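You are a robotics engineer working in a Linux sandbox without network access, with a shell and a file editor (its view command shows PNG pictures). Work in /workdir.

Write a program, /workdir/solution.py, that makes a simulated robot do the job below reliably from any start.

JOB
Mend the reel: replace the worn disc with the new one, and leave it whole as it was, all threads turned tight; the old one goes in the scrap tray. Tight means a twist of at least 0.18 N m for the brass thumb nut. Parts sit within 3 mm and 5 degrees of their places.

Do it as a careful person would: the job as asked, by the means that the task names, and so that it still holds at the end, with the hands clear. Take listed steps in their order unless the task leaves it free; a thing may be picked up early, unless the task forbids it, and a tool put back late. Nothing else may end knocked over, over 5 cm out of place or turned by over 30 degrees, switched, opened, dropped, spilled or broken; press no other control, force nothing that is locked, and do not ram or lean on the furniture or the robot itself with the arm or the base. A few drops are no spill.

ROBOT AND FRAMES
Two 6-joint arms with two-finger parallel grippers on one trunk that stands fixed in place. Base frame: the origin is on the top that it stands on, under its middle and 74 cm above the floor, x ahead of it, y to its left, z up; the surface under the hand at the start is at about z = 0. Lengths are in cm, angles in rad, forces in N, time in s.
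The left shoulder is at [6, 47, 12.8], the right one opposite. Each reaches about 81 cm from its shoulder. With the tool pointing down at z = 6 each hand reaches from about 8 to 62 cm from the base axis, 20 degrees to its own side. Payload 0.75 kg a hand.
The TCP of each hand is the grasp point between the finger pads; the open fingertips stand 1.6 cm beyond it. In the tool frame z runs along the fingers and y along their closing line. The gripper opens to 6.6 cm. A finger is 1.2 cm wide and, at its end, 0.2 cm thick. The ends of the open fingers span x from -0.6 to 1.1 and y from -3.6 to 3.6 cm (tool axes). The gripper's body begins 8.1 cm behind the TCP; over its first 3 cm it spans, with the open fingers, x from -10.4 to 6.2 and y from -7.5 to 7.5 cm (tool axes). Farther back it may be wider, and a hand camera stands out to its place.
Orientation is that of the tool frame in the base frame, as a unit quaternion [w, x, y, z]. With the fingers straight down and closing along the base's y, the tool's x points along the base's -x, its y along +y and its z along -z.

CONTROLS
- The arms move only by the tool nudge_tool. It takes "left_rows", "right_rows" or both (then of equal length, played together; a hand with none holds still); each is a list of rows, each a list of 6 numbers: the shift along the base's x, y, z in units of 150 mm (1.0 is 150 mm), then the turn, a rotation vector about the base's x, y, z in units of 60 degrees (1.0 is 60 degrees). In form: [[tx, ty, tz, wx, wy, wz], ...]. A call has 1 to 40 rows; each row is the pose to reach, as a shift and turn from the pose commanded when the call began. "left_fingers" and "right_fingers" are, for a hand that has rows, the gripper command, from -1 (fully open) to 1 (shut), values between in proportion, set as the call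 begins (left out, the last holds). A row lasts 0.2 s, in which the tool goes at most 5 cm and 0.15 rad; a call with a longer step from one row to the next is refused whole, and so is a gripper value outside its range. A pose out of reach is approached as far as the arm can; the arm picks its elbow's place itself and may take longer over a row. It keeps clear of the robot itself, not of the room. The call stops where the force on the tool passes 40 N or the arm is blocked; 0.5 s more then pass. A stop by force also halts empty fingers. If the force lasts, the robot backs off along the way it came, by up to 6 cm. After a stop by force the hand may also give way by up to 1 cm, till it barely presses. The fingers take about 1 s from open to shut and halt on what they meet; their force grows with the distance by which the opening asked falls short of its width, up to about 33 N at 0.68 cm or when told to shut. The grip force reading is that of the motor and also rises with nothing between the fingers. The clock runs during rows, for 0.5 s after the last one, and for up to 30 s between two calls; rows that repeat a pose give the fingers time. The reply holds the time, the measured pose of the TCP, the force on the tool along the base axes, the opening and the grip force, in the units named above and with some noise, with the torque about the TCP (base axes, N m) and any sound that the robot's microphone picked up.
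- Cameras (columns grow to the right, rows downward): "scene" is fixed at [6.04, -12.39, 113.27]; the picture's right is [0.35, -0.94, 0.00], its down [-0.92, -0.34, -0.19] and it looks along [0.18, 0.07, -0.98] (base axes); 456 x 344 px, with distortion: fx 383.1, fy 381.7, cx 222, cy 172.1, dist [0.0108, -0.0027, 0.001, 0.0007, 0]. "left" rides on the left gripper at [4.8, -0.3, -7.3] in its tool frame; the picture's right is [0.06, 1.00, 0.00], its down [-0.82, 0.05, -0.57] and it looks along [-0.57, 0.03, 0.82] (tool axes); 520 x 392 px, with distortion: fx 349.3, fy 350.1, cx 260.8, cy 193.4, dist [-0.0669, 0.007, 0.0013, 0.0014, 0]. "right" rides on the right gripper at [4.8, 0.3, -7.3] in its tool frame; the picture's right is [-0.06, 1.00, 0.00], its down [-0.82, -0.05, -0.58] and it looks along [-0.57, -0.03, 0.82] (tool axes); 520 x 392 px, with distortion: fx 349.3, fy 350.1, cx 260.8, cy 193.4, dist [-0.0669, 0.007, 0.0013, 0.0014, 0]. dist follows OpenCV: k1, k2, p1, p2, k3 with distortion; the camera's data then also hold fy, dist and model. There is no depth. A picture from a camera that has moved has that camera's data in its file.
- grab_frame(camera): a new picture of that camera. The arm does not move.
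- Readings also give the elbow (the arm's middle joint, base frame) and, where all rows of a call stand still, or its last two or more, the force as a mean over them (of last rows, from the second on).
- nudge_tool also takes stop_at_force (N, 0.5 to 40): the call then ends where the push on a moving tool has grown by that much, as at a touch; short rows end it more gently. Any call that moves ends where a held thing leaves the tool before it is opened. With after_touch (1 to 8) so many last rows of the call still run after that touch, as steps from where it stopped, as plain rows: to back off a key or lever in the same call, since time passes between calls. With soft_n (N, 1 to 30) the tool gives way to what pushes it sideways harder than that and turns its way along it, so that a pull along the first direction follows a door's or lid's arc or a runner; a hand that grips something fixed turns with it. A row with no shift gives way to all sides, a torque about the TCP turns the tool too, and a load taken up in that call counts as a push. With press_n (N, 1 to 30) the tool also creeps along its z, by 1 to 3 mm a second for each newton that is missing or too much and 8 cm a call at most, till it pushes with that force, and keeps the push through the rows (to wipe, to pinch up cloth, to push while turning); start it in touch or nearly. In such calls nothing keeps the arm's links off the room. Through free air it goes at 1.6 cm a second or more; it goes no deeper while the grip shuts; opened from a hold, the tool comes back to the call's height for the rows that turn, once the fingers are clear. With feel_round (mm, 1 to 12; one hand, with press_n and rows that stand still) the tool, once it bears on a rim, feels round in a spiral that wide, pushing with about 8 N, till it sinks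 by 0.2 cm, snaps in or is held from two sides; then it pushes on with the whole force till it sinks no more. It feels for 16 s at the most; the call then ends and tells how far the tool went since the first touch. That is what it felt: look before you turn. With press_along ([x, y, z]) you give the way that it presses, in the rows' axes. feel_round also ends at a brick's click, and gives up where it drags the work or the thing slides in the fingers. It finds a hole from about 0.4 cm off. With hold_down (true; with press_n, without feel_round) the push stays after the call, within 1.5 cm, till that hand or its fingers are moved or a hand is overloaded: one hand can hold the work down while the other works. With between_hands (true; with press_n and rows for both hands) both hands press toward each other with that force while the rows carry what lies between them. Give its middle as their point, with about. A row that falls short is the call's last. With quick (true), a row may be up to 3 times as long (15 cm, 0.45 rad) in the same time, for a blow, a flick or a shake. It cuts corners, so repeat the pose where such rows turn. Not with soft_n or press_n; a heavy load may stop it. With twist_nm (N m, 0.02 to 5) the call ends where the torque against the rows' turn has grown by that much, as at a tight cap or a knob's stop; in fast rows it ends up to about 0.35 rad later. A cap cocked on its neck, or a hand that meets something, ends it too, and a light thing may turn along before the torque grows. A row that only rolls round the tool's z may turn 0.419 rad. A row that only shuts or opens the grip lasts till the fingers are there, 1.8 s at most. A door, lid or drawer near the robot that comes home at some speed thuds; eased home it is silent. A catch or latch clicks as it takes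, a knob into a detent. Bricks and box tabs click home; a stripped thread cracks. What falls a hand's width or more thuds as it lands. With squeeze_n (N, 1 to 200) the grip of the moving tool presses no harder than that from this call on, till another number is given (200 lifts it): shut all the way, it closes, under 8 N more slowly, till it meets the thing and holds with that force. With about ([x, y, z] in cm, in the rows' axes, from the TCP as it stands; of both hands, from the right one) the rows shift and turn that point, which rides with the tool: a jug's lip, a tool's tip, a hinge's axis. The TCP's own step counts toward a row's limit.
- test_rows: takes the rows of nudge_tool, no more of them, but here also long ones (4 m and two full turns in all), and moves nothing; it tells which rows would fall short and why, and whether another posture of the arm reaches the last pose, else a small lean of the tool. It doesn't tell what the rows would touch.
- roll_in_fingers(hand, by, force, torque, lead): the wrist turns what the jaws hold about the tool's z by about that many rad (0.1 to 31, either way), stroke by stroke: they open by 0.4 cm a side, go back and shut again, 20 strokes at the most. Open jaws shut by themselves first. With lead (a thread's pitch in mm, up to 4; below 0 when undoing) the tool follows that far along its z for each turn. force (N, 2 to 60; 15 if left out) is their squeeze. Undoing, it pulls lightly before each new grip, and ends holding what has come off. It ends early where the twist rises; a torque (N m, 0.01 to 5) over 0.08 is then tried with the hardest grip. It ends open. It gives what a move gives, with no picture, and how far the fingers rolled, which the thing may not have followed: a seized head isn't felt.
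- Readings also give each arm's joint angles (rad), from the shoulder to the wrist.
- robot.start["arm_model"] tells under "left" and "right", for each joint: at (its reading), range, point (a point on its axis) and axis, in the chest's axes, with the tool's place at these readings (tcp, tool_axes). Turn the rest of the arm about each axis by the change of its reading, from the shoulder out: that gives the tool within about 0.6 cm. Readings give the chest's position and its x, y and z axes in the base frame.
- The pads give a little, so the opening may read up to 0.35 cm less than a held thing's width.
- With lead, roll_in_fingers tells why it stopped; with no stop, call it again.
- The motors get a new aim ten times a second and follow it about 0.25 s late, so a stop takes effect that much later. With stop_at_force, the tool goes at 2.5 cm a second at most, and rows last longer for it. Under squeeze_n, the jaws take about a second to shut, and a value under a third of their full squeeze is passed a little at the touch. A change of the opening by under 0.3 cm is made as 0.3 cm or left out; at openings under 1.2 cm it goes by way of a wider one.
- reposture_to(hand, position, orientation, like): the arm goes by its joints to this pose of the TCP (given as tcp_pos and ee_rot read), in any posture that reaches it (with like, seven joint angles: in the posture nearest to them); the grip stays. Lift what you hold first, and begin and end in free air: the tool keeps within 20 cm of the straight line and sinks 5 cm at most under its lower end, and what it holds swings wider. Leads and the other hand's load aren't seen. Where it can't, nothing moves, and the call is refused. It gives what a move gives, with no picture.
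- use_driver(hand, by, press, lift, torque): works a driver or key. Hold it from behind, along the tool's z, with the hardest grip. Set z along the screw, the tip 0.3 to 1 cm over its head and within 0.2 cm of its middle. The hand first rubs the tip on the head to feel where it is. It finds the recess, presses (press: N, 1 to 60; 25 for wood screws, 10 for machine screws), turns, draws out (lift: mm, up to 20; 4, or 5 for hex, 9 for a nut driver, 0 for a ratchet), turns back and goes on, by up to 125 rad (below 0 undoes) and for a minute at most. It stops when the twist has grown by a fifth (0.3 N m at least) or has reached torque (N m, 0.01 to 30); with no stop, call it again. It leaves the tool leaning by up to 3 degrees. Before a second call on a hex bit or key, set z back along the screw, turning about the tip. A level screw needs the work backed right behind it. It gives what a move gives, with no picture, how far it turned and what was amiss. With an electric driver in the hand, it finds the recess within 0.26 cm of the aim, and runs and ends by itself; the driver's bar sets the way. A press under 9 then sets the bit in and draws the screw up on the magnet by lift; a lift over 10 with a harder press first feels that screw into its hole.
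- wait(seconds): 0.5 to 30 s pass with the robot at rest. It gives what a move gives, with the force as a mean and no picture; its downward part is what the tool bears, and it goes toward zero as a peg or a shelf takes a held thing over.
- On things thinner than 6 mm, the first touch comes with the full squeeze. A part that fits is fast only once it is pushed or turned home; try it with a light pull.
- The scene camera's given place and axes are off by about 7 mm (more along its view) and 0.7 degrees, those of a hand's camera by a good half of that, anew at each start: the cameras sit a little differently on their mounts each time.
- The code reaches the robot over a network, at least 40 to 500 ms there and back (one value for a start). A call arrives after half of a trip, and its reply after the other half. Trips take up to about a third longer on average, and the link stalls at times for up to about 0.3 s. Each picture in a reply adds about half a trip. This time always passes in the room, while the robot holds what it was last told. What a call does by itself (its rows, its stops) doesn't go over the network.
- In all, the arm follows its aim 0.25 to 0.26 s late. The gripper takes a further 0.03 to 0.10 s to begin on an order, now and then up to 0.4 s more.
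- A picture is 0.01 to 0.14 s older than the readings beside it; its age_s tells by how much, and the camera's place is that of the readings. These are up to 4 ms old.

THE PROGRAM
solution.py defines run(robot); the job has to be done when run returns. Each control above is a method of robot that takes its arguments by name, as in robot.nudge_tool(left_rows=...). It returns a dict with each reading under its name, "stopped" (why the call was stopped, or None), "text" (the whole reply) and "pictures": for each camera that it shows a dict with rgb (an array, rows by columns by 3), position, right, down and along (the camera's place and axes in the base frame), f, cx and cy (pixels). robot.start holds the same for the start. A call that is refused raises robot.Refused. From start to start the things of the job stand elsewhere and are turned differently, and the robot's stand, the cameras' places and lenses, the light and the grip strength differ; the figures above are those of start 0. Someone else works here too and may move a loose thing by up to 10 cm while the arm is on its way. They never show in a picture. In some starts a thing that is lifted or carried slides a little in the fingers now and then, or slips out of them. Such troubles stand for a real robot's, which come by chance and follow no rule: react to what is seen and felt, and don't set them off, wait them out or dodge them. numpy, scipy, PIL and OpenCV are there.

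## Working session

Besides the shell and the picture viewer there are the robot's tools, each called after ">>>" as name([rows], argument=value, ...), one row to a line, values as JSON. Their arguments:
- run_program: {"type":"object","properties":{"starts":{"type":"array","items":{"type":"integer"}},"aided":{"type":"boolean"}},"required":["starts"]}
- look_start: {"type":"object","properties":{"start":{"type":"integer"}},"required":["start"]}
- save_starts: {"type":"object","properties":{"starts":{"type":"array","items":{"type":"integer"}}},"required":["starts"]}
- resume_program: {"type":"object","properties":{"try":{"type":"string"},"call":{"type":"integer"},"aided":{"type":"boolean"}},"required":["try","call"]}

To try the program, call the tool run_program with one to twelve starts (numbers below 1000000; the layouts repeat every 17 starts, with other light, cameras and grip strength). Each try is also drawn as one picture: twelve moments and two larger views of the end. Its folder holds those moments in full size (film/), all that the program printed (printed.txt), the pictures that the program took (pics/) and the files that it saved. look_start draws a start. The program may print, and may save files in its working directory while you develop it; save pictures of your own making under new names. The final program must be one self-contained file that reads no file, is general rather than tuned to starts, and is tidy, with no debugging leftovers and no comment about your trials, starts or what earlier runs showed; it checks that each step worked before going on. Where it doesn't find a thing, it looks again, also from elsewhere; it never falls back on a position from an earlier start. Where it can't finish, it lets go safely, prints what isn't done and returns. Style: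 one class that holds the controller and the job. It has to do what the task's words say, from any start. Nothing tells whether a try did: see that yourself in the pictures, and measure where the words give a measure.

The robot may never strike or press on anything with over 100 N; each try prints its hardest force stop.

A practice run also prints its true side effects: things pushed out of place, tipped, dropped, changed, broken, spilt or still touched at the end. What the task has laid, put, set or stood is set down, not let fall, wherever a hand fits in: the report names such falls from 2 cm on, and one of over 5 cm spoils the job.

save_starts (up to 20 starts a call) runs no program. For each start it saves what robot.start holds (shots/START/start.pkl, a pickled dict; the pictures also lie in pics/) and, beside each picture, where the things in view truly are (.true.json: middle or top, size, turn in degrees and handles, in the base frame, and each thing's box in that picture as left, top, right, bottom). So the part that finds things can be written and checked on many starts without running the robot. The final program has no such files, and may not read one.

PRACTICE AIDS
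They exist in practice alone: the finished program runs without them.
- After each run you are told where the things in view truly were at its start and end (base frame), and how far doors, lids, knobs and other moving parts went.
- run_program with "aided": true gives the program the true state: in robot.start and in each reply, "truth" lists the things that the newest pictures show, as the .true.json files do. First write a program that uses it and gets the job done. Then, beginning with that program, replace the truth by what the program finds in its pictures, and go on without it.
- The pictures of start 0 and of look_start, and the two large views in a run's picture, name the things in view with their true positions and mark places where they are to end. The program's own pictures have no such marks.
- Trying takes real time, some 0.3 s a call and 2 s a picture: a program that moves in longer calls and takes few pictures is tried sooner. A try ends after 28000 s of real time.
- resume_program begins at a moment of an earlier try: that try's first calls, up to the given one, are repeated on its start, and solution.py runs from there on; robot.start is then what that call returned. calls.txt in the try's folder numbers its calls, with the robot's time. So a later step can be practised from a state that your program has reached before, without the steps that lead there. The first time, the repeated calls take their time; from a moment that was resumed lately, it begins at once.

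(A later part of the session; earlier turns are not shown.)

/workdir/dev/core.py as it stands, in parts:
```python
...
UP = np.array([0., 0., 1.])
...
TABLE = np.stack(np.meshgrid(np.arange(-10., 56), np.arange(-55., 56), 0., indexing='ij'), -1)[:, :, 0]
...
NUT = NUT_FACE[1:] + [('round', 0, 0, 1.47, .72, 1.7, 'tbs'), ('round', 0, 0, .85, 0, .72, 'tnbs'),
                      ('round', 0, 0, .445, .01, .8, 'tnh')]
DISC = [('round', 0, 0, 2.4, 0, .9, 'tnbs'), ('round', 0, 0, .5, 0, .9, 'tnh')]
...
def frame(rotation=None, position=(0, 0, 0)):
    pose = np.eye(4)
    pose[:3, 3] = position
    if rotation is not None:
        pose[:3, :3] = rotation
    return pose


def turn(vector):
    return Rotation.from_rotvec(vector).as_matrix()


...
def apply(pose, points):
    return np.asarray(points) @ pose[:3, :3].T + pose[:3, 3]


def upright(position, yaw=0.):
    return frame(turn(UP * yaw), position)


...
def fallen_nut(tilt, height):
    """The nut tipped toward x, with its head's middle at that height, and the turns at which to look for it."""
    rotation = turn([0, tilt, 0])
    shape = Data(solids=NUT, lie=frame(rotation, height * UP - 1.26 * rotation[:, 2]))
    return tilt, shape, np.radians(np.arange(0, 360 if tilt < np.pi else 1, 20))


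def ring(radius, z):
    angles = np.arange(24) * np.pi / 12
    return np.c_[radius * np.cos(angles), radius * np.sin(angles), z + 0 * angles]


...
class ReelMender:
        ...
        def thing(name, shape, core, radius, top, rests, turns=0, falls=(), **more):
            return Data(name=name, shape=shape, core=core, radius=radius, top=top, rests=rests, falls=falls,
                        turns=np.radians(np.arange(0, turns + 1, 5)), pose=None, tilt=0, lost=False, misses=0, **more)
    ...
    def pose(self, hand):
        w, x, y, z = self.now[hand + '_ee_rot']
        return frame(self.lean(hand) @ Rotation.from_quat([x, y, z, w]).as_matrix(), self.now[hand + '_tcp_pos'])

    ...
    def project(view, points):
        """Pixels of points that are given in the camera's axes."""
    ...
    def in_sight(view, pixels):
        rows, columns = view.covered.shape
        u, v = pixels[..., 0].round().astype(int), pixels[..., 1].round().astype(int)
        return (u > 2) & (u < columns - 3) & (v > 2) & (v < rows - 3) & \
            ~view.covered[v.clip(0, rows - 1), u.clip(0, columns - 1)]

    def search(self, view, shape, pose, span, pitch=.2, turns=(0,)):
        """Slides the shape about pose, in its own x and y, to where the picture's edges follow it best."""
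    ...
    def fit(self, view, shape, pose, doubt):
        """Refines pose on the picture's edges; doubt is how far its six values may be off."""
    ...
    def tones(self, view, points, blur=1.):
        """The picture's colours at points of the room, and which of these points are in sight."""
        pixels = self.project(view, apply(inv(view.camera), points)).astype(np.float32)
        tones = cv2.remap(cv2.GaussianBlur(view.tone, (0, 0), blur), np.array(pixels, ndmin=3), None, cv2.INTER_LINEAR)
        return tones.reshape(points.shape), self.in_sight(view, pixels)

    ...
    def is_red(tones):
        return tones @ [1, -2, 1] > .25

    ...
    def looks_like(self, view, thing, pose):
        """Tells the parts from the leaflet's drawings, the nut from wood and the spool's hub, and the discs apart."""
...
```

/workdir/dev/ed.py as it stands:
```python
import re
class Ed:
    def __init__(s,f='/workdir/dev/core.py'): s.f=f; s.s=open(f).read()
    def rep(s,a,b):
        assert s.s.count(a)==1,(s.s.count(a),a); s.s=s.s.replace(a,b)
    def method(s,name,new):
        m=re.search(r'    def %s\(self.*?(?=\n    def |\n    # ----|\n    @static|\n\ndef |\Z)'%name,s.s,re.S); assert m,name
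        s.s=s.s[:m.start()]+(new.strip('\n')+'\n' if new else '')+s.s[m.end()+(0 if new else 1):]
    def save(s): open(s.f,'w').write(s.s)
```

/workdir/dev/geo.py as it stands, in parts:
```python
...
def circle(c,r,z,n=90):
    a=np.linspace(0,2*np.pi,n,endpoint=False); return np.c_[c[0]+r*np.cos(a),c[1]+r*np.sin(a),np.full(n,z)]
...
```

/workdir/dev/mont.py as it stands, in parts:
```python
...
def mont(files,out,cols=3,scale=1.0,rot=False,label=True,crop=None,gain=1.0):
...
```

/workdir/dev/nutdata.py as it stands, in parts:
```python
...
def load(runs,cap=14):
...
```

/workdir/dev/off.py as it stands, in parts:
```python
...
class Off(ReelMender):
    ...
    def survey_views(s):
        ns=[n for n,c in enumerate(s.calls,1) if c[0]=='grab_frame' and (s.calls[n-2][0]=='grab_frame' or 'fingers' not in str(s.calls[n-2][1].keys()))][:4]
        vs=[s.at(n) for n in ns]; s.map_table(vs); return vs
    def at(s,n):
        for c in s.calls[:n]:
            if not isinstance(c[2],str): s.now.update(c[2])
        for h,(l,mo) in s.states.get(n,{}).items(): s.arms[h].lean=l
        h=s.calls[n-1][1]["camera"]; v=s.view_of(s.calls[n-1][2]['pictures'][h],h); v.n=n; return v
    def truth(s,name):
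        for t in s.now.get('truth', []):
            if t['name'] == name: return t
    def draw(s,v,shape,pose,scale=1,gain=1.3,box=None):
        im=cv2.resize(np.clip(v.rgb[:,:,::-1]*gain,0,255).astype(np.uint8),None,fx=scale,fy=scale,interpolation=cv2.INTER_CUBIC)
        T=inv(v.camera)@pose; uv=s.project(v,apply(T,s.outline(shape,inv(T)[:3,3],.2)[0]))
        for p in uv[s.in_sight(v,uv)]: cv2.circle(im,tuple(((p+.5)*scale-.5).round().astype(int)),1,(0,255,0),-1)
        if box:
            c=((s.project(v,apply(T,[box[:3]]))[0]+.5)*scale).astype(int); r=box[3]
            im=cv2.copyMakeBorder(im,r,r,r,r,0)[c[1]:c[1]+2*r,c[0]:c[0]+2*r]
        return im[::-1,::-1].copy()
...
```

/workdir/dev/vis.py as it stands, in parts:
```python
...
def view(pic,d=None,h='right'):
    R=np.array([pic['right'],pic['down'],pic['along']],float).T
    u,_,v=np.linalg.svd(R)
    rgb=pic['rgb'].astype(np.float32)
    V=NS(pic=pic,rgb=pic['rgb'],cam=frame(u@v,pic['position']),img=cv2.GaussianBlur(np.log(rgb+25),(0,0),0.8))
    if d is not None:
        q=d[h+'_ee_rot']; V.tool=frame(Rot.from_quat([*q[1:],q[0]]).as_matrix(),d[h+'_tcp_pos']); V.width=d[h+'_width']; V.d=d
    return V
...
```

View /workdir/viz/m.png

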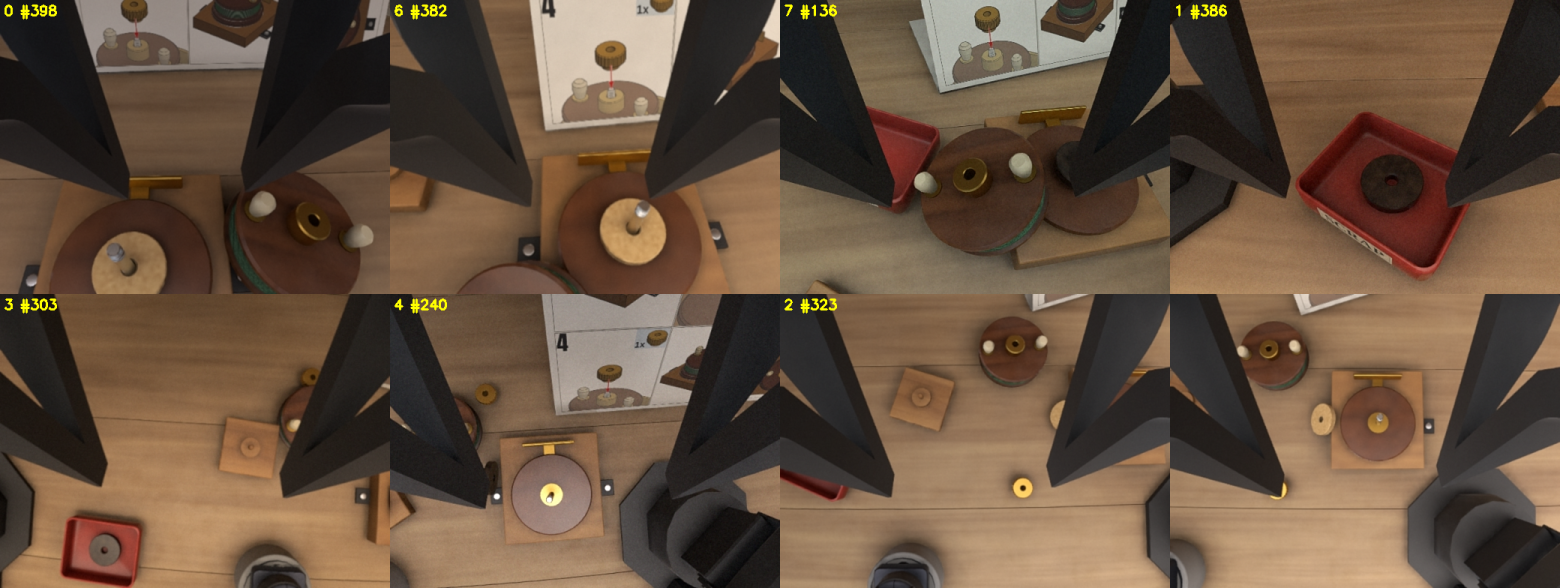

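```bash
cd /workdir && cat > dev/cases.py <<'E'
import sys,glob,pickle; sys.path.insert(0,'/workdir/dev')
import numpy as np
for run in sorted(glob.glob('/workdir/runs/%s_start*'%sys.argv[1])):
    st,calls,*_=pickle.load(open(run+'/rec.pkl','rb')); now=dict(st); out={}
    for n,(name,kw,r) in enumerate(calls,1):
        if isinstance(r,str): continue
        now.update(r)
        if name!='grab_frame': continue
        h=kw['camera']
        for t in r.get('truth',[]):
            if t['name'] in('spool','worn disc','new disc') and 6<t.get('tilt',0)<174 and t['centre'][2]<8:
                out.setdefault((t['name'],tuple(np.round(t['centre']).astype(int).tolist()),t['tilt']),[]).append('%d%s%d'%(n,h[0],now[h+'_tcp_pos'][2]))
    for k,v in out.items(): print(run[-11:],k,' '.join(v[:24]))
E
python dev/cases.py 026; for i in 1 2 3 7; do echo == $i; grep -A400 '!!! DROP' runs/026_start$i/log.txt | tac | sed '/!!! DROP/q' | tac | grep -E "spot|fit" | head -12 | sed 's/  */ /g' | cut -c1-120; done; python - <<'E'
import pickle
st,calls,*_=pickle.load(open('/workdir/runs/026_start2/rec.pkl','rb'))
print([c[2]['truth'] for c in calls if c[0]=='grab_frame'][-1])
E
```

```text
/026_start1 ('new disc', (13, 1, 2), 29) 377r13 381l31 386l10 389l32 390l32 394l9 397l32 398l32 402l9 405l32 406l32 410l9 413l32 414l32 418l9 421l32 422l32 426l9 429l32
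/026_start3 ('new disc', (18, -4, 2), 60) 298r13 300r32 303l31 305r31 307l32 311l9 314l32 315l32 319l9 322l32 323l32 327l9 330l32 331l32 335l9 338l32 339l32 343l9 346l32 347l32 351l9 354l32
/026_start4 ('worn disc', (16, -19, 2), 90) 238r12 240r32 242r31 245l31 247l32 251r31 253r31 256l31 262r31 265r31 268l31 270l32 275r31 277r31 280l31 286r31 289r31 292l31 294l32 296r31 298r31 301l31 307r31 310r31
== 1
#381 spot new disc 0.91 [ 1.9 23.78 -0.66]
#386 fit 2 [ 3.9 22.35 -0.68] yaw -0.0 z [-0.3 0.2] m 0.95 s 1.00
#389 spot new disc 0.89 [ 2.78 24.76 -1.3 ]
#390 spot new disc 0.89 [ 2.77 24.76 -1.31]
#394 fit 2 [ 3.88 22.4 -0.59] yaw -0.0 z [-0.4 0.5] m 0.94 s 1.00
#397 spot new disc 0.90 [ 2.69 24.73 -1.46]
#398 spot new disc 0.92 [ 2.71 24.75 -1.38]
#402 fit 2 [ 3.89 22.36 -0.55] yaw -0.0 z [-0.2 0.5] m 0.97 s 1.00
#405 spot new disc 0.89 [ 2.76 24.68 -1.35]
#406 spot new disc 0.90 [ 2.76 24.69 -1.3 ]
#410 fit 2 [ 3.84 22.36 -0.47] yaw -0.0 z [-0.3 0.4] m 0.95 s 1.00
#413 spot new disc 0.90 [ 2.78 24.72 -1.36]
== 2
#332 spot new disc 0.88 [ 22.7 -24.87 1.07]
#336 fit 2 [ 24.03 -23.68 0.38] yaw 0.0 z [-0.1 -0. ] m 0.41 s 1.00
#349 spot new disc 0.92 [ 22.73 -24.84 0.99]
#362 spot new disc 0.93 [ 22.75 -24.9 1.1 ]
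#366 fit 2 [ 24.13 -23.75 0.05] yaw -0.0 z [-0. 0.] m 0.43 s 1.00
#382 spot new disc 0.91 [ 22.69 -24.87 1.09]
#395 spot new disc 0.90 [ 22.72 -24.87 1. ]
#399 fit 2 [ 24.02 -23.71 0.29] yaw 0.0 z [-0.1 -0. ] m 0.41 s 1.00
#412 spot new disc 0.92 [ 22.72 -24.85 1.11]
#425 spot new disc 0.92 [ 22.79 -24.88 1.08]
#429 fit 2 [ 24.11 -23.76 0. ] yaw -0.0 z [-0.1 0. ] m 0.40 s 1.00
#442 spot new disc 0.91 [ 22.71 -24.84 1.05]
== 3
#307 spot new disc 0.93 [ 2.6 24.69 -1.39]
#311 fit 2 [ 1.74 23.94 -0.19] yaw -0.0 z [-0.1 0.2] m 0.95 s 1.00
#314 spot new disc 0.91 [ 2.56 24.72 -1.43]
#315 spot new disc 0.90 [ 2.54 24.72 -1.47]
#319 fit 2 [ 1.78 23.91 -0.23] yaw 0.0 z [0. 0.3] m 0.96 s 1.00
#322 spot new disc 0.91 [ 2.61 24.76 -1.4 ]
#323 spot new disc 0.91 [ 2.59 24.76 -1.49]
#327 fit 2 [ 1.72 23.92 -0.18] yaw 0.0 z [0.2 0.2] m 0.91 s 1.00
#330 spot new disc 0.89 [ 2.53 24.72 -1.36]
#331 spot new disc 0.89 [ 2.55 24.74 -1.26]
#335 fit 2 [ 1.72 23.93 -0.2 ] yaw 0.0 z [0.3 0.3] m 0.97 s 1.00
#338 spot new disc 0.93 [ 2.62 24.69 -1.32]
== 7
#133 spot spool 0.67 [ 21.58 -20.54 1.09]
#136 fit 6 [ 22.19 -20.95 1.51] yaw -0.0 z [-0. 0.1] m 0.53 s 1.00
#136 fit 10 [ 22.21 -20.97 1.51] yaw 11.5 z [-0. -0.2] m 0.55 s 1.00
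#136 fit 10 [ 22.18 -20.97 1.63] yaw 115.6 z [-0.4 -0. ] m 0.55 s 1.00
#138 spot spool 0.68 [ 21.65 -20.48 0.98]
#139 spot spool 0.67 [ 21.66 -20.48 1.02]
#142 fit 6 [ 22.27 -20.95 1.41] yaw 0.0 z [0. 0.4] m 0.52 s 1.00
#142 fit 10 [ 22.22 -21. 1.56] yaw 10.8 z [0.1 0.6] m 0.58 s 1.00
#142 fit 10 [ 22.23 -20.97 1.56] yaw 115.7 z [-0.1 0.7] m 0.54 s 1.00
#144 spot spool 0.66 [ 21.69 -20.52 1.06]
#145 spot spool 0.65 [ 21.67 -20.49 1.02]
#148 fit 6 [ 22.28 -20.99 1.42] yaw -0.0 z [-0.1 0.3] m 0.52 s 1.00
[]
```

```bash
cd /workdir && sed -i "s/t\['name'\] in('spool','worn disc','new disc')/t['name'].endswith(('spool','disc'))/" dev/cases.py && python dev/cases.py 026 | cut -c1-200; python - <<'E'
import pickle
st,calls,*_=pickle.load(open('/workdir/runs/026_start2/rec.pkl','rb'))
for n,c in enumerate(calls,1):
    if c[0]=='grab_frame' and 315<n<350: print(n,c[1],calls[n-2][2].get('right_tcp_pos'),[(t['name'],t['centre'],t.get('tilt')) for t in c[2]['truth'] if 'disc' in t['name']])
print(st['truth'])
E
```

```text
/026_start0 ('walnut spool', (30, -29, 4), 14) 398r15 402r32 404r32 407l31 409l32 411r31 413r31 416l31 420l31 422r31 424r31 427l31 429l32
/026_start1 ('new disc', (13, 1, 2), 29) 377r13 381l31 386l10 389l32 390l32 394l9 397l32 398l32 402l9 405l32 406l32 410l9 413l32 414l32 418l9 421l32 422l32 426l9 429l32
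/026_start3 ('new disc', (18, -4, 2), 60) 298r13 300r32 303l31 305r31 307l32 311l9 314l32 315l32 319l9 322l32 323l32 327l9 330l32 331l32 335l9 338l32 339l32 343l9 346l32 347l32 351l9 354l32
/026_start4 ('worn disc', (16, -19, 2), 90) 238r12 240r32 242r31 245l31 247l32 251r31 253r31 256l31 262r31 265r31 268l31 270l32 275r31 277r31 280l31 286r31 289r31 292l31 294l32 296r31 298r31 301l31 30
/026_start6 ('walnut spool', (21, -19, 4), 20) 382r16 386r32 388r31 391l31 393l32 395r31 397r31 400l31 402l32 404r31 406r31 409l31 411l32
/026_start7 ('walnut spool', (22, -23, 4), 25) 129r16 133r32 136r15 138r32 139r32 142r15 144r31 145r31 148r16 150r31 151r31 154r16 156r32 157r32 160r15 162r32 163r32 166r16 168r31
319 {'camera': 'right'} [24.07, -23.11, 14.21] []
321 {'camera': 'right'} [17.44, -29.67, 32.34] []
323 {'camera': 'right'} [16.98, -9.38, 31.43] []
326 {'camera': 'left'} [20.0, -32.98, 32.43] []
328 {'camera': 'left'} [19.99, -33.0, 32.41] []
330 {'camera': 'right'} [22.46, -35.25, 31.95] []
332 {'camera': 'right'} [23.3, -15.09, 31.54] []
336 {'camera': 'right'} [19.69, -25.01, 12.06] []
338 {'camera': 'right'} [17.19, -29.64, 32.18] []
340 {'camera': 'right'} [17.22, -8.9, 31.47] []
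343 {'camera': 'left'} [19.8, -33.19, 32.45] []
345 {'camera': 'left'} [19.78, -33.2, 32.43] []
347 {'camera': 'right'} [22.35, -35.53, 31.66] []
349 {'camera': 'right'} [23.38, -15.01, 31.56] []
[{'name': 'new disc', 'centre': [26.7, -1.9, 2.7], 'size': [4.8, 4.8, 0.9], 'yaw': -108.0, 'tilt': 0, 'foot_top_z': [2.2, 3.1]}, {'name': 'walnut spool', 'centre': [23.0, -32.0, 6.1], 'size': [10.4, 10.4, 5.0], 'yaw': -90.0, 'tilt': 0, 'foot_top_z': [3.6, 8.6]}, {'name': 'brass thumb nut', 'centre': [23.0, -32.0, 8.9], 'size': [3.0, 3.0, 1.8], 'yaw': -90.0, 'tilt': 0, 'foot_top_z': [8.0, 9.8]}, {'name': 'scrap', 'top': [17.7, 14.1, 0.4], 'size': [10.4, 8.4], 'yaw': -113.0}, {'name': 'reel leaflet', 'centre': [57.4, -36.4, 13.3], 'size': [42.0, 19.3, 26.5], 'yaw': -71.0, 'tilt': 0, 'foot_top_z': [0.0, 26.5]}, {'name': 'reel grease can', 'centre': [68.5, 45.0, 2.5], 'size': [6.8, 6.8, 5.0], 'yaw': -14.0, 'tilt': 0, 'foot_top_z': [0.0, 5.0]}, {'name': 'spool of line', 'centre': [66.5, 35.0, 3.0], 'size': [6.0, 6.0, 6.0], 'yaw': 0.0, 'tilt': 0, 'foot_top_z': [0.0, 6.0]}]
```

```bash
cd /workdir && cat > dev/t2.py <<'E'
import sys,glob; sys.path.insert(0,'/workdir/dev')
from off import *
from multiprocessing import Pool
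def one(run):
    out=[]
    try: m=Off(run); m.survey_views()
    except Exception as e: return out
    for n,c in enumerate(m.calls,1):
        if c[0]!='grab_frame' or n<12: continue
        h=c[1]['camera']
        if m.arms[h].mount is None: continue
        T=[t for t in c[2].get('truth',[]) if t['name'].endswith('disc') and (t['tilt']<3 or t['tilt']>177) and t['centre'][2]<5]
        if not T: continue
        v=m.at(n)
        if v.width<6: continue
        for t in T:
            p=upright(np.array(t['centre'])-.45*UP)
            if not m.in_sight(v,m.project(v,apply(inv(v.camera),[t['centre']])))[0]: continue
            f=m.fit(v,DISC,m.search(v,DISC,p,3,.2).pose,[1,1,1,.03,.03,.01])
            if f.match<.75 or f.seen<.6: continue
            face,sh=m.tones(v,apply(f.pose,ring(1.5,.9)))
            d=np.median(face[sh],0)-m.wood[h]
            out.append((t['name'],run[-11:],n,v.tool[2,3],*d,np.median(face[sh,0])-np.median(v.tone[~v.covered,0])))
    return out
R=sum(Pool(8).map(one,sorted(glob.glob('/workdir/runs/01[678]_start*')+glob.glob('/workdir/runs/026_start*'))),[])
pickle.dump(R,open('/tmp/disc.pkl','wb'))
import matplotlib; matplotlib.use('Agg'); import matplotlib.pyplot as P
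f,a=P.subplots(1,2,figsize=(14,6))
for name,c in (('new disc','orange'),('worn disc','k')):
    A=np.array([r[3:] for r in R if r[0]==name]); print(name,len(A))
    a[0].scatter(A[:,4],A[:,1]-A[:,3],c=c,s=8); a[1].scatter(A[:,2],A[:,2]-A[:,3],c=c,s=8)
P.savefig('/workdir/viz/m.png')
E
nproc; time python dev/t2.py
```

```text
2Traceback (most recent call last):
  File "/workdir/dev/t2.py", line 27, in <module>
    import matplotlib; matplotlib.use('Agg'); import matplotlib.pyplot as P
    ^^^^^^^^^^^^^^^^^
ModuleNotFoundError: No module named 'matplotlib'

real	0m53.724s
user	1m34.626s
sys	0m2.619s
```

```bash
cd /workdir && python - <<'E'
import pickle,numpy as np,cv2
R=pickle.load(open('/tmp/disc.pkl','rb'))
im=np.full((500,1200,3),255,np.uint8)
for r in R:
    z,dr,dg,db,dk=r[3:]; c=(0,140,255) if r[0]=='new disc' else (0,0,0)
    cv2.circle(im,(int(350+dk*250),int(250-(dr-db)*400)),2,c,-1)
    cv2.circle(im,(int(950+dg*250),int(250-(dg-db)*600)),2,c,-1)
for x in (350,950): cv2.line(im,(x,0),(x,500),(200,200,200))
cv2.line(im,(300,0),(300,500),(200,100,100))
cv2.line(im,(0,250),(1200,250),(200,200,200)); cv2.imwrite('viz/m.png',im)
for name in ('new disc','worn disc'):
    A=np.array([r[3:] for r in R if r[0]==name]); print(name,len(A))
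    for k,x in (('dark',A[:,4]),('r-b',A[:,1]-A[:,3]),('g-b',A[:,2]-A[:,3]),('g',A[:,2])): print('  ',k,np.percentile(x,[0,1,5,50,95,99,100]).round(2))
E
```

```text
new disc 278
   dark [-0.51 -0.38 -0.32  0.27  0.44  0.52  0.55]
   r-b [0.08 0.09 0.1  0.13 0.45 0.48 0.51]
   g-b [0.07 0.09 0.1  0.12 0.36 0.39 0.39]
   g [-0.76 -0.67 -0.54  0.2   0.53  0.57  0.59]
worn disc 280
   dark [-0.94 -0.91 -0.86 -0.72 -0.01  0.34  0.38]
   r-b [-0.31 -0.31 -0.3  -0.17 -0.06  0.14  0.15]
   g-b [-0.18 -0.17 -0.15 -0.11 -0.06  0.12  0.13]
   g [-1.09 -1.02 -0.95 -0.79  0.15  0.2   0.21]
```

View /workdir/viz/m.png

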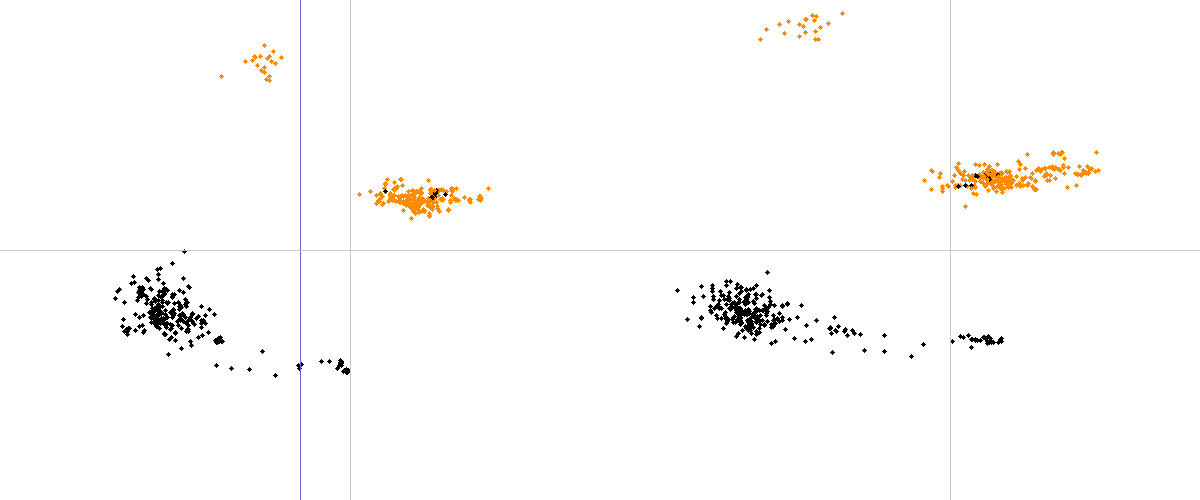

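```bash
cd /workdir/dev && cat > t.py <<'E'
from ed import Ed
e=Ed()
e.rep('''def fallen_nut(tilt, height):
    """The nut tipped toward x, with its head's middle at that height, and the turns at which to look for it."""
    rotation = turn([0, tilt, 0])
    shape = Data(solids=NUT, lie=frame(rotation, height * UP - 1.26 * rotation[:, 2]))
    return tilt, shape, np.radians(np.arange(0, 360 if tilt < np.pi else 1, 20))
''','''def waist_height(part, tilt):
    """How far a part's waist is above its lowest point when it is tipped that far."""
    return max((part.waist - z) * np.cos(tilt) + solid[3] * np.sin(tilt) for solid in part.core for z in solid[4:6])


def tipped(part, tilt):
    """The part's own frame when it is tipped toward x, with its waist above the origin."""
    rotation = turn([0, tilt, 0])
    return frame(rotation, waist_height(part, tilt) * UP - part.waist * rotation[:, 2])
''')
e.rep('''        # grip: the TCP from its foot; seat: its foot on the reel; mouth: where its hole begins.
''','''        # falls: the tilts at which it may lie after a fall; waist: the height of what the fingers take;
        # grip: the TCP from its foot; seat: its foot on the reel; mouth: where its hole begins.
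''')
e.rep('''pose=None, tilt=0, lost=False, misses=0, **more)
        disc = dict(width=4.8, gape=6.6,''','''pose=None, tilt=0, lost=False, misses=0, blanks=[], **more)
        disc = dict(falls=(.3, .6, .85, 1.1, 1.3, 1.55), waist=.45, width=4.8, gape=6.6,''')
e.rep('''(0, 3.6), 175,
                           width=2.75''','''(0, 3.6), 175, (.15, .3, .45, .65),
                           waist=3.9, width=2.75''')
e.rep('''(0, 3, 7),
                         falls=[fallen_nut(.855, 1.47), fallen_nut(np.pi / 2, 1.47), fallen_nut(np.pi, .7)],
                         width=3''','''(0, 3, 7), 0, (.855, np.pi / 2, np.pi),
                         waist=1.26, width=3''')
e.method('spot','''
    def fallen(self, view, part, places, span, pitch):
        """Fits of the part as it would look after a fall near any of the places."""
        shapes = [Data(solids=part.core, lie=tipped(part, tilt)) for tilt in {*part.falls, part.tilt} - {0}]
        hits = [(self.search(view, shape, place, span, pitch, np.radians(np.arange(0, 360, 15))), shape)
                for shape in shapes for place in places]
        give = self.arms[view.hand].doubt if part is self.nut else .15
        for hit, shape in sorted(hits, key=lambda hit: -hit[0].score)[:8]:
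            found = self.fit(view, shape, self.fit(view, shape, hit.pose, [1, 1, 1, give, give, .15]).pose, [1, 1, 1, give, give, .15])
            found.pose, found.score = found.pose @ shape.lie, hit.score
            yield found

    def spot(self, view, thing):
        """Searches a whole picture for a thing; returns how well it matches, and its pose."""
        if thing is self.tray:
            tones, shown = self.tones(view, TABLE + 1.5 * UP)
            count, labels, stats, _ = cv2.connectedComponentsWithStats(np.uint8(shown & self.is_red(tones)))
            blobs = [(stats[k, 4] / 100, upright(TABLE[labels == k].mean(0))) for k in range(1, count) if 25 < stats[k, 4] < 150]
            return max(blobs, key=lambda blob: blob[0], default=(0, None))
        tiles = [upright((x, y, z)) for x in range(0, 60, 12) for y in range(-60, 61, 12) for z in thing.rests]
        tiles = [tile for tile in tiles
                 if (abs(self.project(view, (inv(view.camera) @ tile)[:3, 3]) - [260, 196]) < [330, 270]).all()]
        hits = [self.search(view, thing.core, tile, 6, .25) for tile in tiles]
        for hit in sorted(hits, key=lambda hit: -hit.score)[:8]:
            found = self.fit(view, thing.core, hit.pose, [1, 1, 1, .03, .03, .01])
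            if hit.score > .3 and found.match > .75 and found.seen > .6 and self.looks_like(view, thing, found.pose):
                return hit.score, upright(found.pose[:3, 3])
        return 0, None
''')
e.save()
E
python t.py && cat > t2.py <<'E'
import sys,glob,time; sys.path.insert(0,'/workdir/dev')
from off import *
C=[(0,'spool',[398,402,411]),(6,'spool',[382,386,402]),(7,'spool',[129,133,136,144]),(1,'new',[377,381,389]),(3,'new',[298,300,303,305]),(4,'worn',[238,240,242,251]),(2,'new',[321,323,332,336])]
ims=[]
for i,name,ns in C:
    m=Off('/workdir/runs/026_start%d'%i); m.survey_views(); part=getattr(m,name)
    for n in ns:
        v=m.at(n); t=[t for t in m.now['truth'] if t['name'].endswith(' spool' if name=='spool' else part.name)]
        c=np.array(t[0]['centre']) if t else np.array([24,-23.7,2.])
        if not m.in_sight(v,m.project(v,apply(inv(v.camera),[c])))[0]: print(i,n,'hidden'); continue
        t0=time.time(); F=list(m.fallen(v,part,[upright(c*[1,1,0])],6 if v.tool[2,3]>25 else 4.4,.35 if v.tool[2,3]>25 else .2)); dt=time.time()-t0
        u=m.fit(v,part.core,m.search(v,part.core,upright(c*[1,1,0]),4.4).pose,[1,1,1,.02,.02,.01])
        print(i,n,'z%d'%v.tool[2,3],t and t[0]['tilt'],'up %.2f |'%u.match,' '.join('%.2f/%.2f/%d,%d'%(f.score,f.match,np.degrees(np.arccos(f.pose[2,2])),np.degrees(np.arctan2(f.pose[1,2],f.pose[0,2]))) for f in F),'%.1fs'%dt)
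        f=max(F,key=lambda f:f.match); im=m.draw(v,part.core,f.pose,2,1.3,(0,0,part.waist,130)); cv2.putText(im,'%d #%d %.2f'%(i,n,f.match),(5,20),0,.6,(0,255,255),2); ims.append(im)
mont(ims,'/workdir/viz/m.png',6)
E
python t2.py
```

```text
0 398 z15 14 up 0.47 | 0.63/0.89/12,-93 0.62/0.91/13,-93 0.50/0.70/18,-100 0.40/0.57/34,137 2.2s
0 402 z32 14 up 0.62 | 0.86/0.92/14,-86 0.82/0.93/14,-86 0.70/0.67/19,-47 0.63/0.90/16,-82 1.3s
0 411 z31 14 up 0.63 | 0.90/0.98/13,-94 0.85/0.97/13,-94 0.73/0.98/13,-94 0.64/0.80/17,-127 1.3s
6 382 hidden
6 386 z32 20 up 0.90 | 0.44/0.74/14,143 0.44/0.75/12,148 0.43/0.73/18,136 0.39/0.94/18,141 1.2s
6 402 hidden
7 129 z16 25 up 0.50 | 0.61/0.93/23,97 0.61/0.75/18,114 0.53/0.61/9,86 0.50/0.72/31,88 2.0s
7 133 z32 25 up 0.83 | 0.76/0.99/21,93 0.73/0.99/21,93 0.71/0.97/16,97 0.65/0.98/21,93 1.3s
7 136 z15 25 up 0.53 | 0.78/0.95/24,96 0.72/0.95/24,96 0.63/0.59/10,81 0.58/0.80/29,92 1.9s
7 144 z31 25 up 0.82 | 0.77/0.98/21,94 0.76/0.98/21,94 0.72/0.92/16,99 0.64/0.99/21,94 1.3s
1 377 z13 29 up 0.58 | 0.79/0.60/16,178 0.78/1.00/28,-90 0.60/0.56/50,121 0.58/0.61/49,120 0.53/0.57/70,0 0.39/0.22/87,44 1.8s
1 381 z31 29 up 0.76 | 0.71/0.99/29,-86 0.71/0.99/29,-86 0.64/0.67/84,-179 0.61/0.83/59,78 0.59/0.73/49,83 0.54/0.72/84,-179 1.2s
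1 389 hidden
3 298 z13 60 up 0.38 | 0.79/0.92/57,177 0.78/0.92/57,177 0.73/0.71/47,177 0.65/0.44/20,134 0.56/0.26/90,93 0.54/0.92/57,177 2.0s
3 300 z32 60 up 0.52 | 0.73/1.00/57,177 0.66/0.54/82,-8 0.66/0.66/44,-178 0.65/1.00/57,177 0.54/0.57/14,-138 0.54/0.60/81,76 1.1s
3 303 hidden
3 305 hidden
4 238 z12 90 up 0.45 | 0.60/0.68/75,17 0.59/0.72/83,89 0.54/0.63/62,62 0.47/0.39/12,-138 0.42/0.40/38,155 0.38/0.41/49,-127 1.5s
4 240 z32 90 up 0.57 | 0.73/0.95/94,-179 0.72/0.67/72,88 0.47/0.36/20,-129 0.45/0.50/64,-71 0.43/0.41/47,-80 0.39/0.50/49,87 1.1s
4 242 z31 90 up 0.59 | 0.76/0.73/74,-88 0.64/0.94/94,-179 0.51/0.79/76,84 0.50/0.67/37,-95 0.47/0.59/25,-99 0.43/0.69/45,-98 1.1s
4 251 z31 90 up 0.52 | 0.65/0.80/66,90 0.64/0.61/77,61 0.64/0.95/88,82 0.47/0.65/32,63 0.47/0.81/43,68 0.42/0.39/9,-1 1.1s
2 321 z32 [] up 0.64 | 0.78/0.72/34,93 0.76/0.95/42,85 0.76/0.95/41,85 0.75/0.70/58,-106 0.68/0.71/71,39 0.58/0.48/85,86 1.1s
2 323 z31 [] up 0.80 | 0.64/0.74/73,3 0.56/0.36/96,-129 0.44/0.43/73,-92 0.27/1.00/21,112 0.26/0.41/39,82 0.25/0.68/38,-169 1.2s
2 332 z31 [] up 0.78 | 0.87/0.71/12,-89 0.85/0.92/42,88 0.82/0.92/42,88 0.73/0.80/73,-93 0.68/0.92/42,88 0.62/0.50/97,-172 1.1s
2 336 z12 [] up 0.45 | 0.80/0.94/40,85 0.69/0.62/32,93 0.69/0.94/40,85 0.62/0.58/69,-131 0.61/0.64/90,87 0.59/0.58/69,-131 1.6s
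```

View /workdir/viz/m.png

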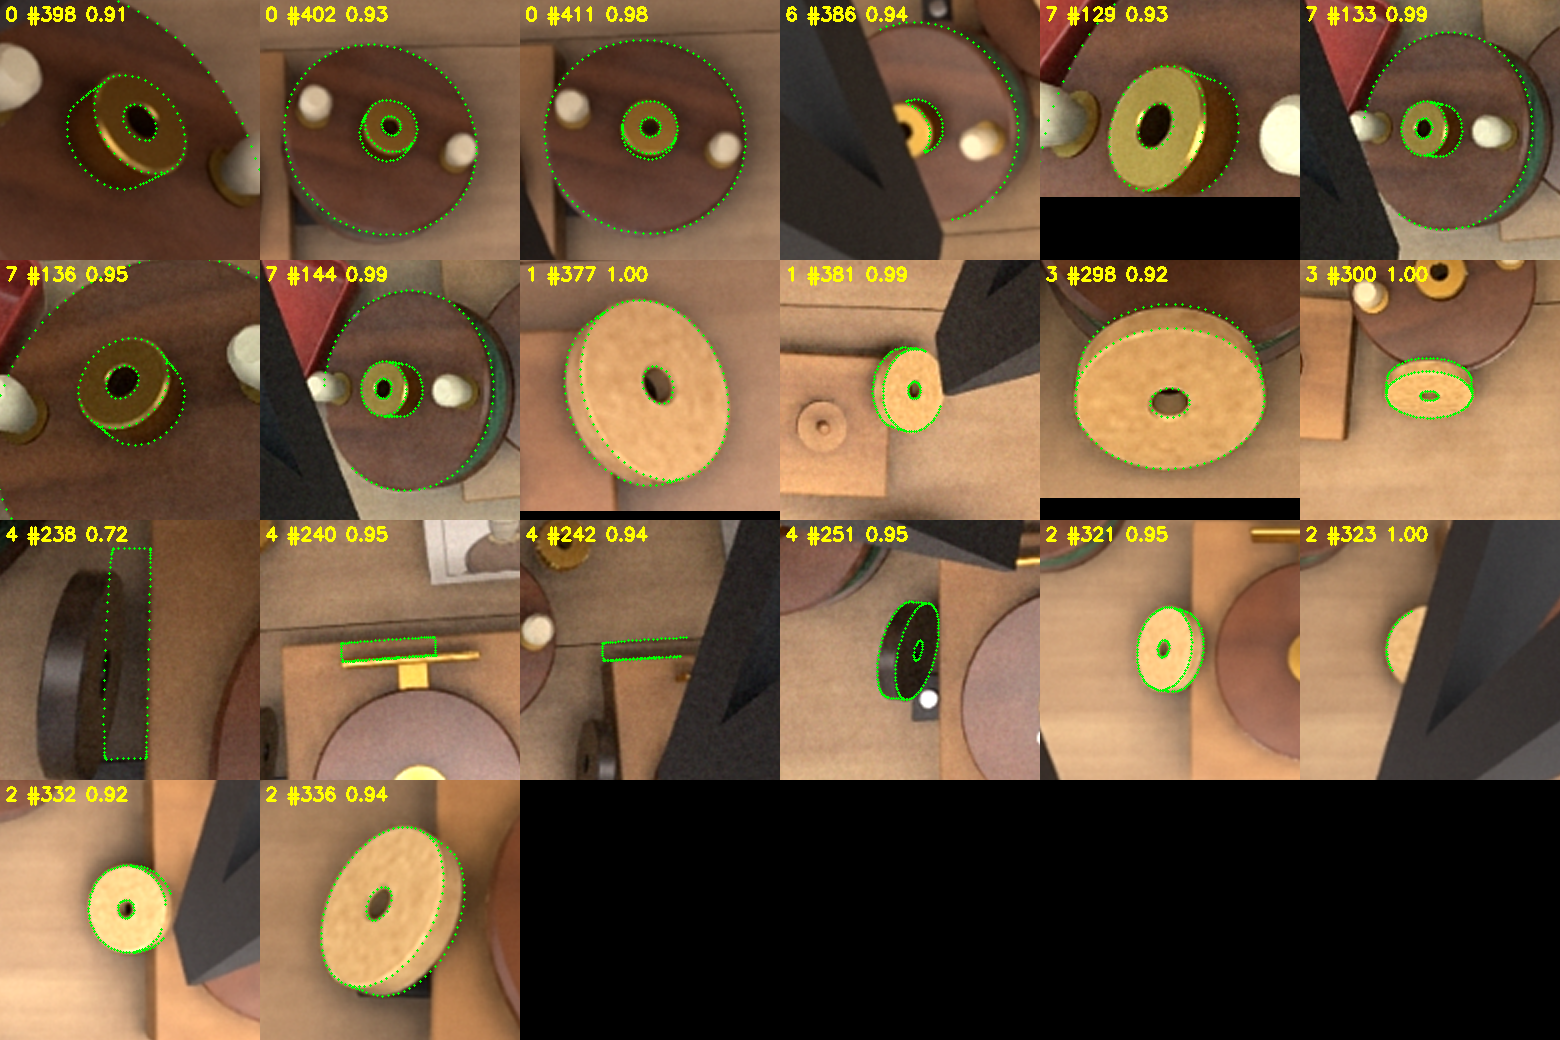

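```bash
cd /workdir && grep -E "spot|fit|SETB|> " runs/026_start5/log.txt | sed -n 12,62p | sed 's/  */ /g' | cut -c1-110; python - <<'E'
import sys; sys.path.insert(0,'/workdir/dev')
from off import *
m=Off('/workdir/runs/026_start5')
ns=[n for n,c in enumerate(m.calls,1) if c[0]=='grab_frame' and 78<n<175]
ims=[]
for n in ns[:16]:
    v=m.at(n); im=np.clip(v.rgb[::-1,::-1,::-1]*1.2,0,255).astype(np.uint8).copy(); t=m.truth('brass thumb nut')
    cv2.putText(im,'#%d %s'%(n,t and (t['centre'],t['tilt'])),(5,20),0,.6,(0,255,255),2); ims.append(im)
mont(ims,'viz/m.png',4,.75)
E
```

```text
#22 fit 21 [ 27.8 -36.59 -0.05] yaw -177.2 z [ 0.3 -0.3] m 0.92 s 0.78
#24 fit 10 [ 27.97 -36.81 0.05] yaw 2.8 z [-0. -0.2] m 0.92 s 0.90
#24 fit 21 [ 27.98 -36.8 0.06] yaw 2.6 z [-0.1 -0.2] m 0.94 s 0.68
#24 fit 21 [ 27.98 -36.8 0.07] yaw -177.5 z [-0.1 -0.2] m 0.90 s 0.77
#24 fit 8 [ 27.95 -36.86 3.64] yaw 2.3 z [0.1 0.3] m 0.97 s 0.90
#24 > unscrew t 48.2
#24 > sight right reel t 48.2
#27 fit 21 [ 27.81 -36.75 -0.04] yaw 2.8 z [-0. 0.1] m 0.96 s 0.90
#29 fit 21 [ 27.92 -36.82 0.01] yaw 2.6 z [ 0.1 -0. ] m 0.97 s 0.69
#75 > park right t 176.3
#76 ! SETBACK in park the nut slipped out of the fingers
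#76 > free_hands t 178.5
#78 > find nut t 182.9
#89 spot nut 0.95 [ 24.74 -32.94 6.8 ]
#89 > sight right nut t 320.6
#92 fit 5 [ 28.27 -36.71 5.68] yaw -0.0 z [-0.1 0. ] m 0.92 s 1.00
#92 fit T48 [ 29.14 -37.02 4.98] yaw 162.3 z [-0.1 0. ] m 0.75 s 1.00
#92 fit T89 [ 27.13 -31.14 6.86] yaw -97.6 z [-0. -0.3] m 0.59 s 1.00
#92 fit T180 [ 28.23 -36.7 6.31] yaw -0.0 z [ 0. -0.1] m 0.66 s 1.00
#92 > find nut . t 326.3
#92 spot nut 0.69 [ 25.39 -33.47 6.49]
#92 ! SETBACK in sight the nut was not where it had been
#92 > free_hands t 326.3
#92 > find nut t 326.3
#103 spot nut 0.96 [ 24.77 -32.99 6.77]
#103 > sight right nut t 490.7
#106 fit 5 [ 28.11 -36.7 5.99] yaw -0.0 z [-0.2 0.1] m 0.82 s 1.00
#106 fit T48 [ 28.28 -36.54 6.84] yaw -164.3 z [0.1 0. ] m 0.63 s 1.00
#106 fit T89 [ 25.62 -31.75 6.73] yaw -86.0 z [-0. 0.1] m 0.53 s 1.00
#106 fit T180 [ 28.12 -36.7 6.45] yaw 0.0 z [0.1 0.1] m 0.61 s 1.00
#108 fit 5 [ 28.23 -36.99 5.69] yaw -164.3 z [0.1 0.1] m 0.85 s 1.00
#108 fit T48 [ 28.2 -36.85 6.68] yaw -169.0 z [0.1 0. ] m 0.56 s 1.00
#108 fit T89 [ 27.18 -37.45 6.56] yaw -124.9 z [-0.3 -0.4] m 0.61 s 1.00
#108 fit T180 [ 28.2 -36.99 6.2 ] yaw -164.3 z [-0.3 0.2] m 0.64 s 1.00
#108 > find nut . t 499.7
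#110 spot nut 0.78 [ 28.11 -35.9 6.99]
#110 ! SETBACK in sight the nut was not where it had been
#110 > free_hands t 521.8
#110 > clear_away nut t 521.8
#110 > pick right nut t 521.8
#110 > sight right nut t 521.8
#113 fit 5 [ 28.3 -36.84 5.51] yaw -0.0 z [ 0.2 -0. ] m 0.87 s 1.00
#113 fit T48 [ 28.22 -36.87 6.42] yaw 167.1 z [ 0.1 -0.1] m 0.66 s 1.00
#113 fit T89 [ 26.91 -33.27 6.8 ] yaw -82.2 z [-0. 0.1] m 0.49 s 1.00
#113 fit T180 [ 28.21 -36.83 6.12] yaw -0.0 z [-0.1 0.1] m 0.66 s 1.00
#113 > find nut . t 556.5
#115 spot nut 0.77 [ 25.18 -32.73 7.24]
#115 ! SETBACK in sight the nut was not where it had been
#115 > free_hands t 583.3
#115 > clear_away nut t 583.3
#115 > pick right nut t 583.3
```

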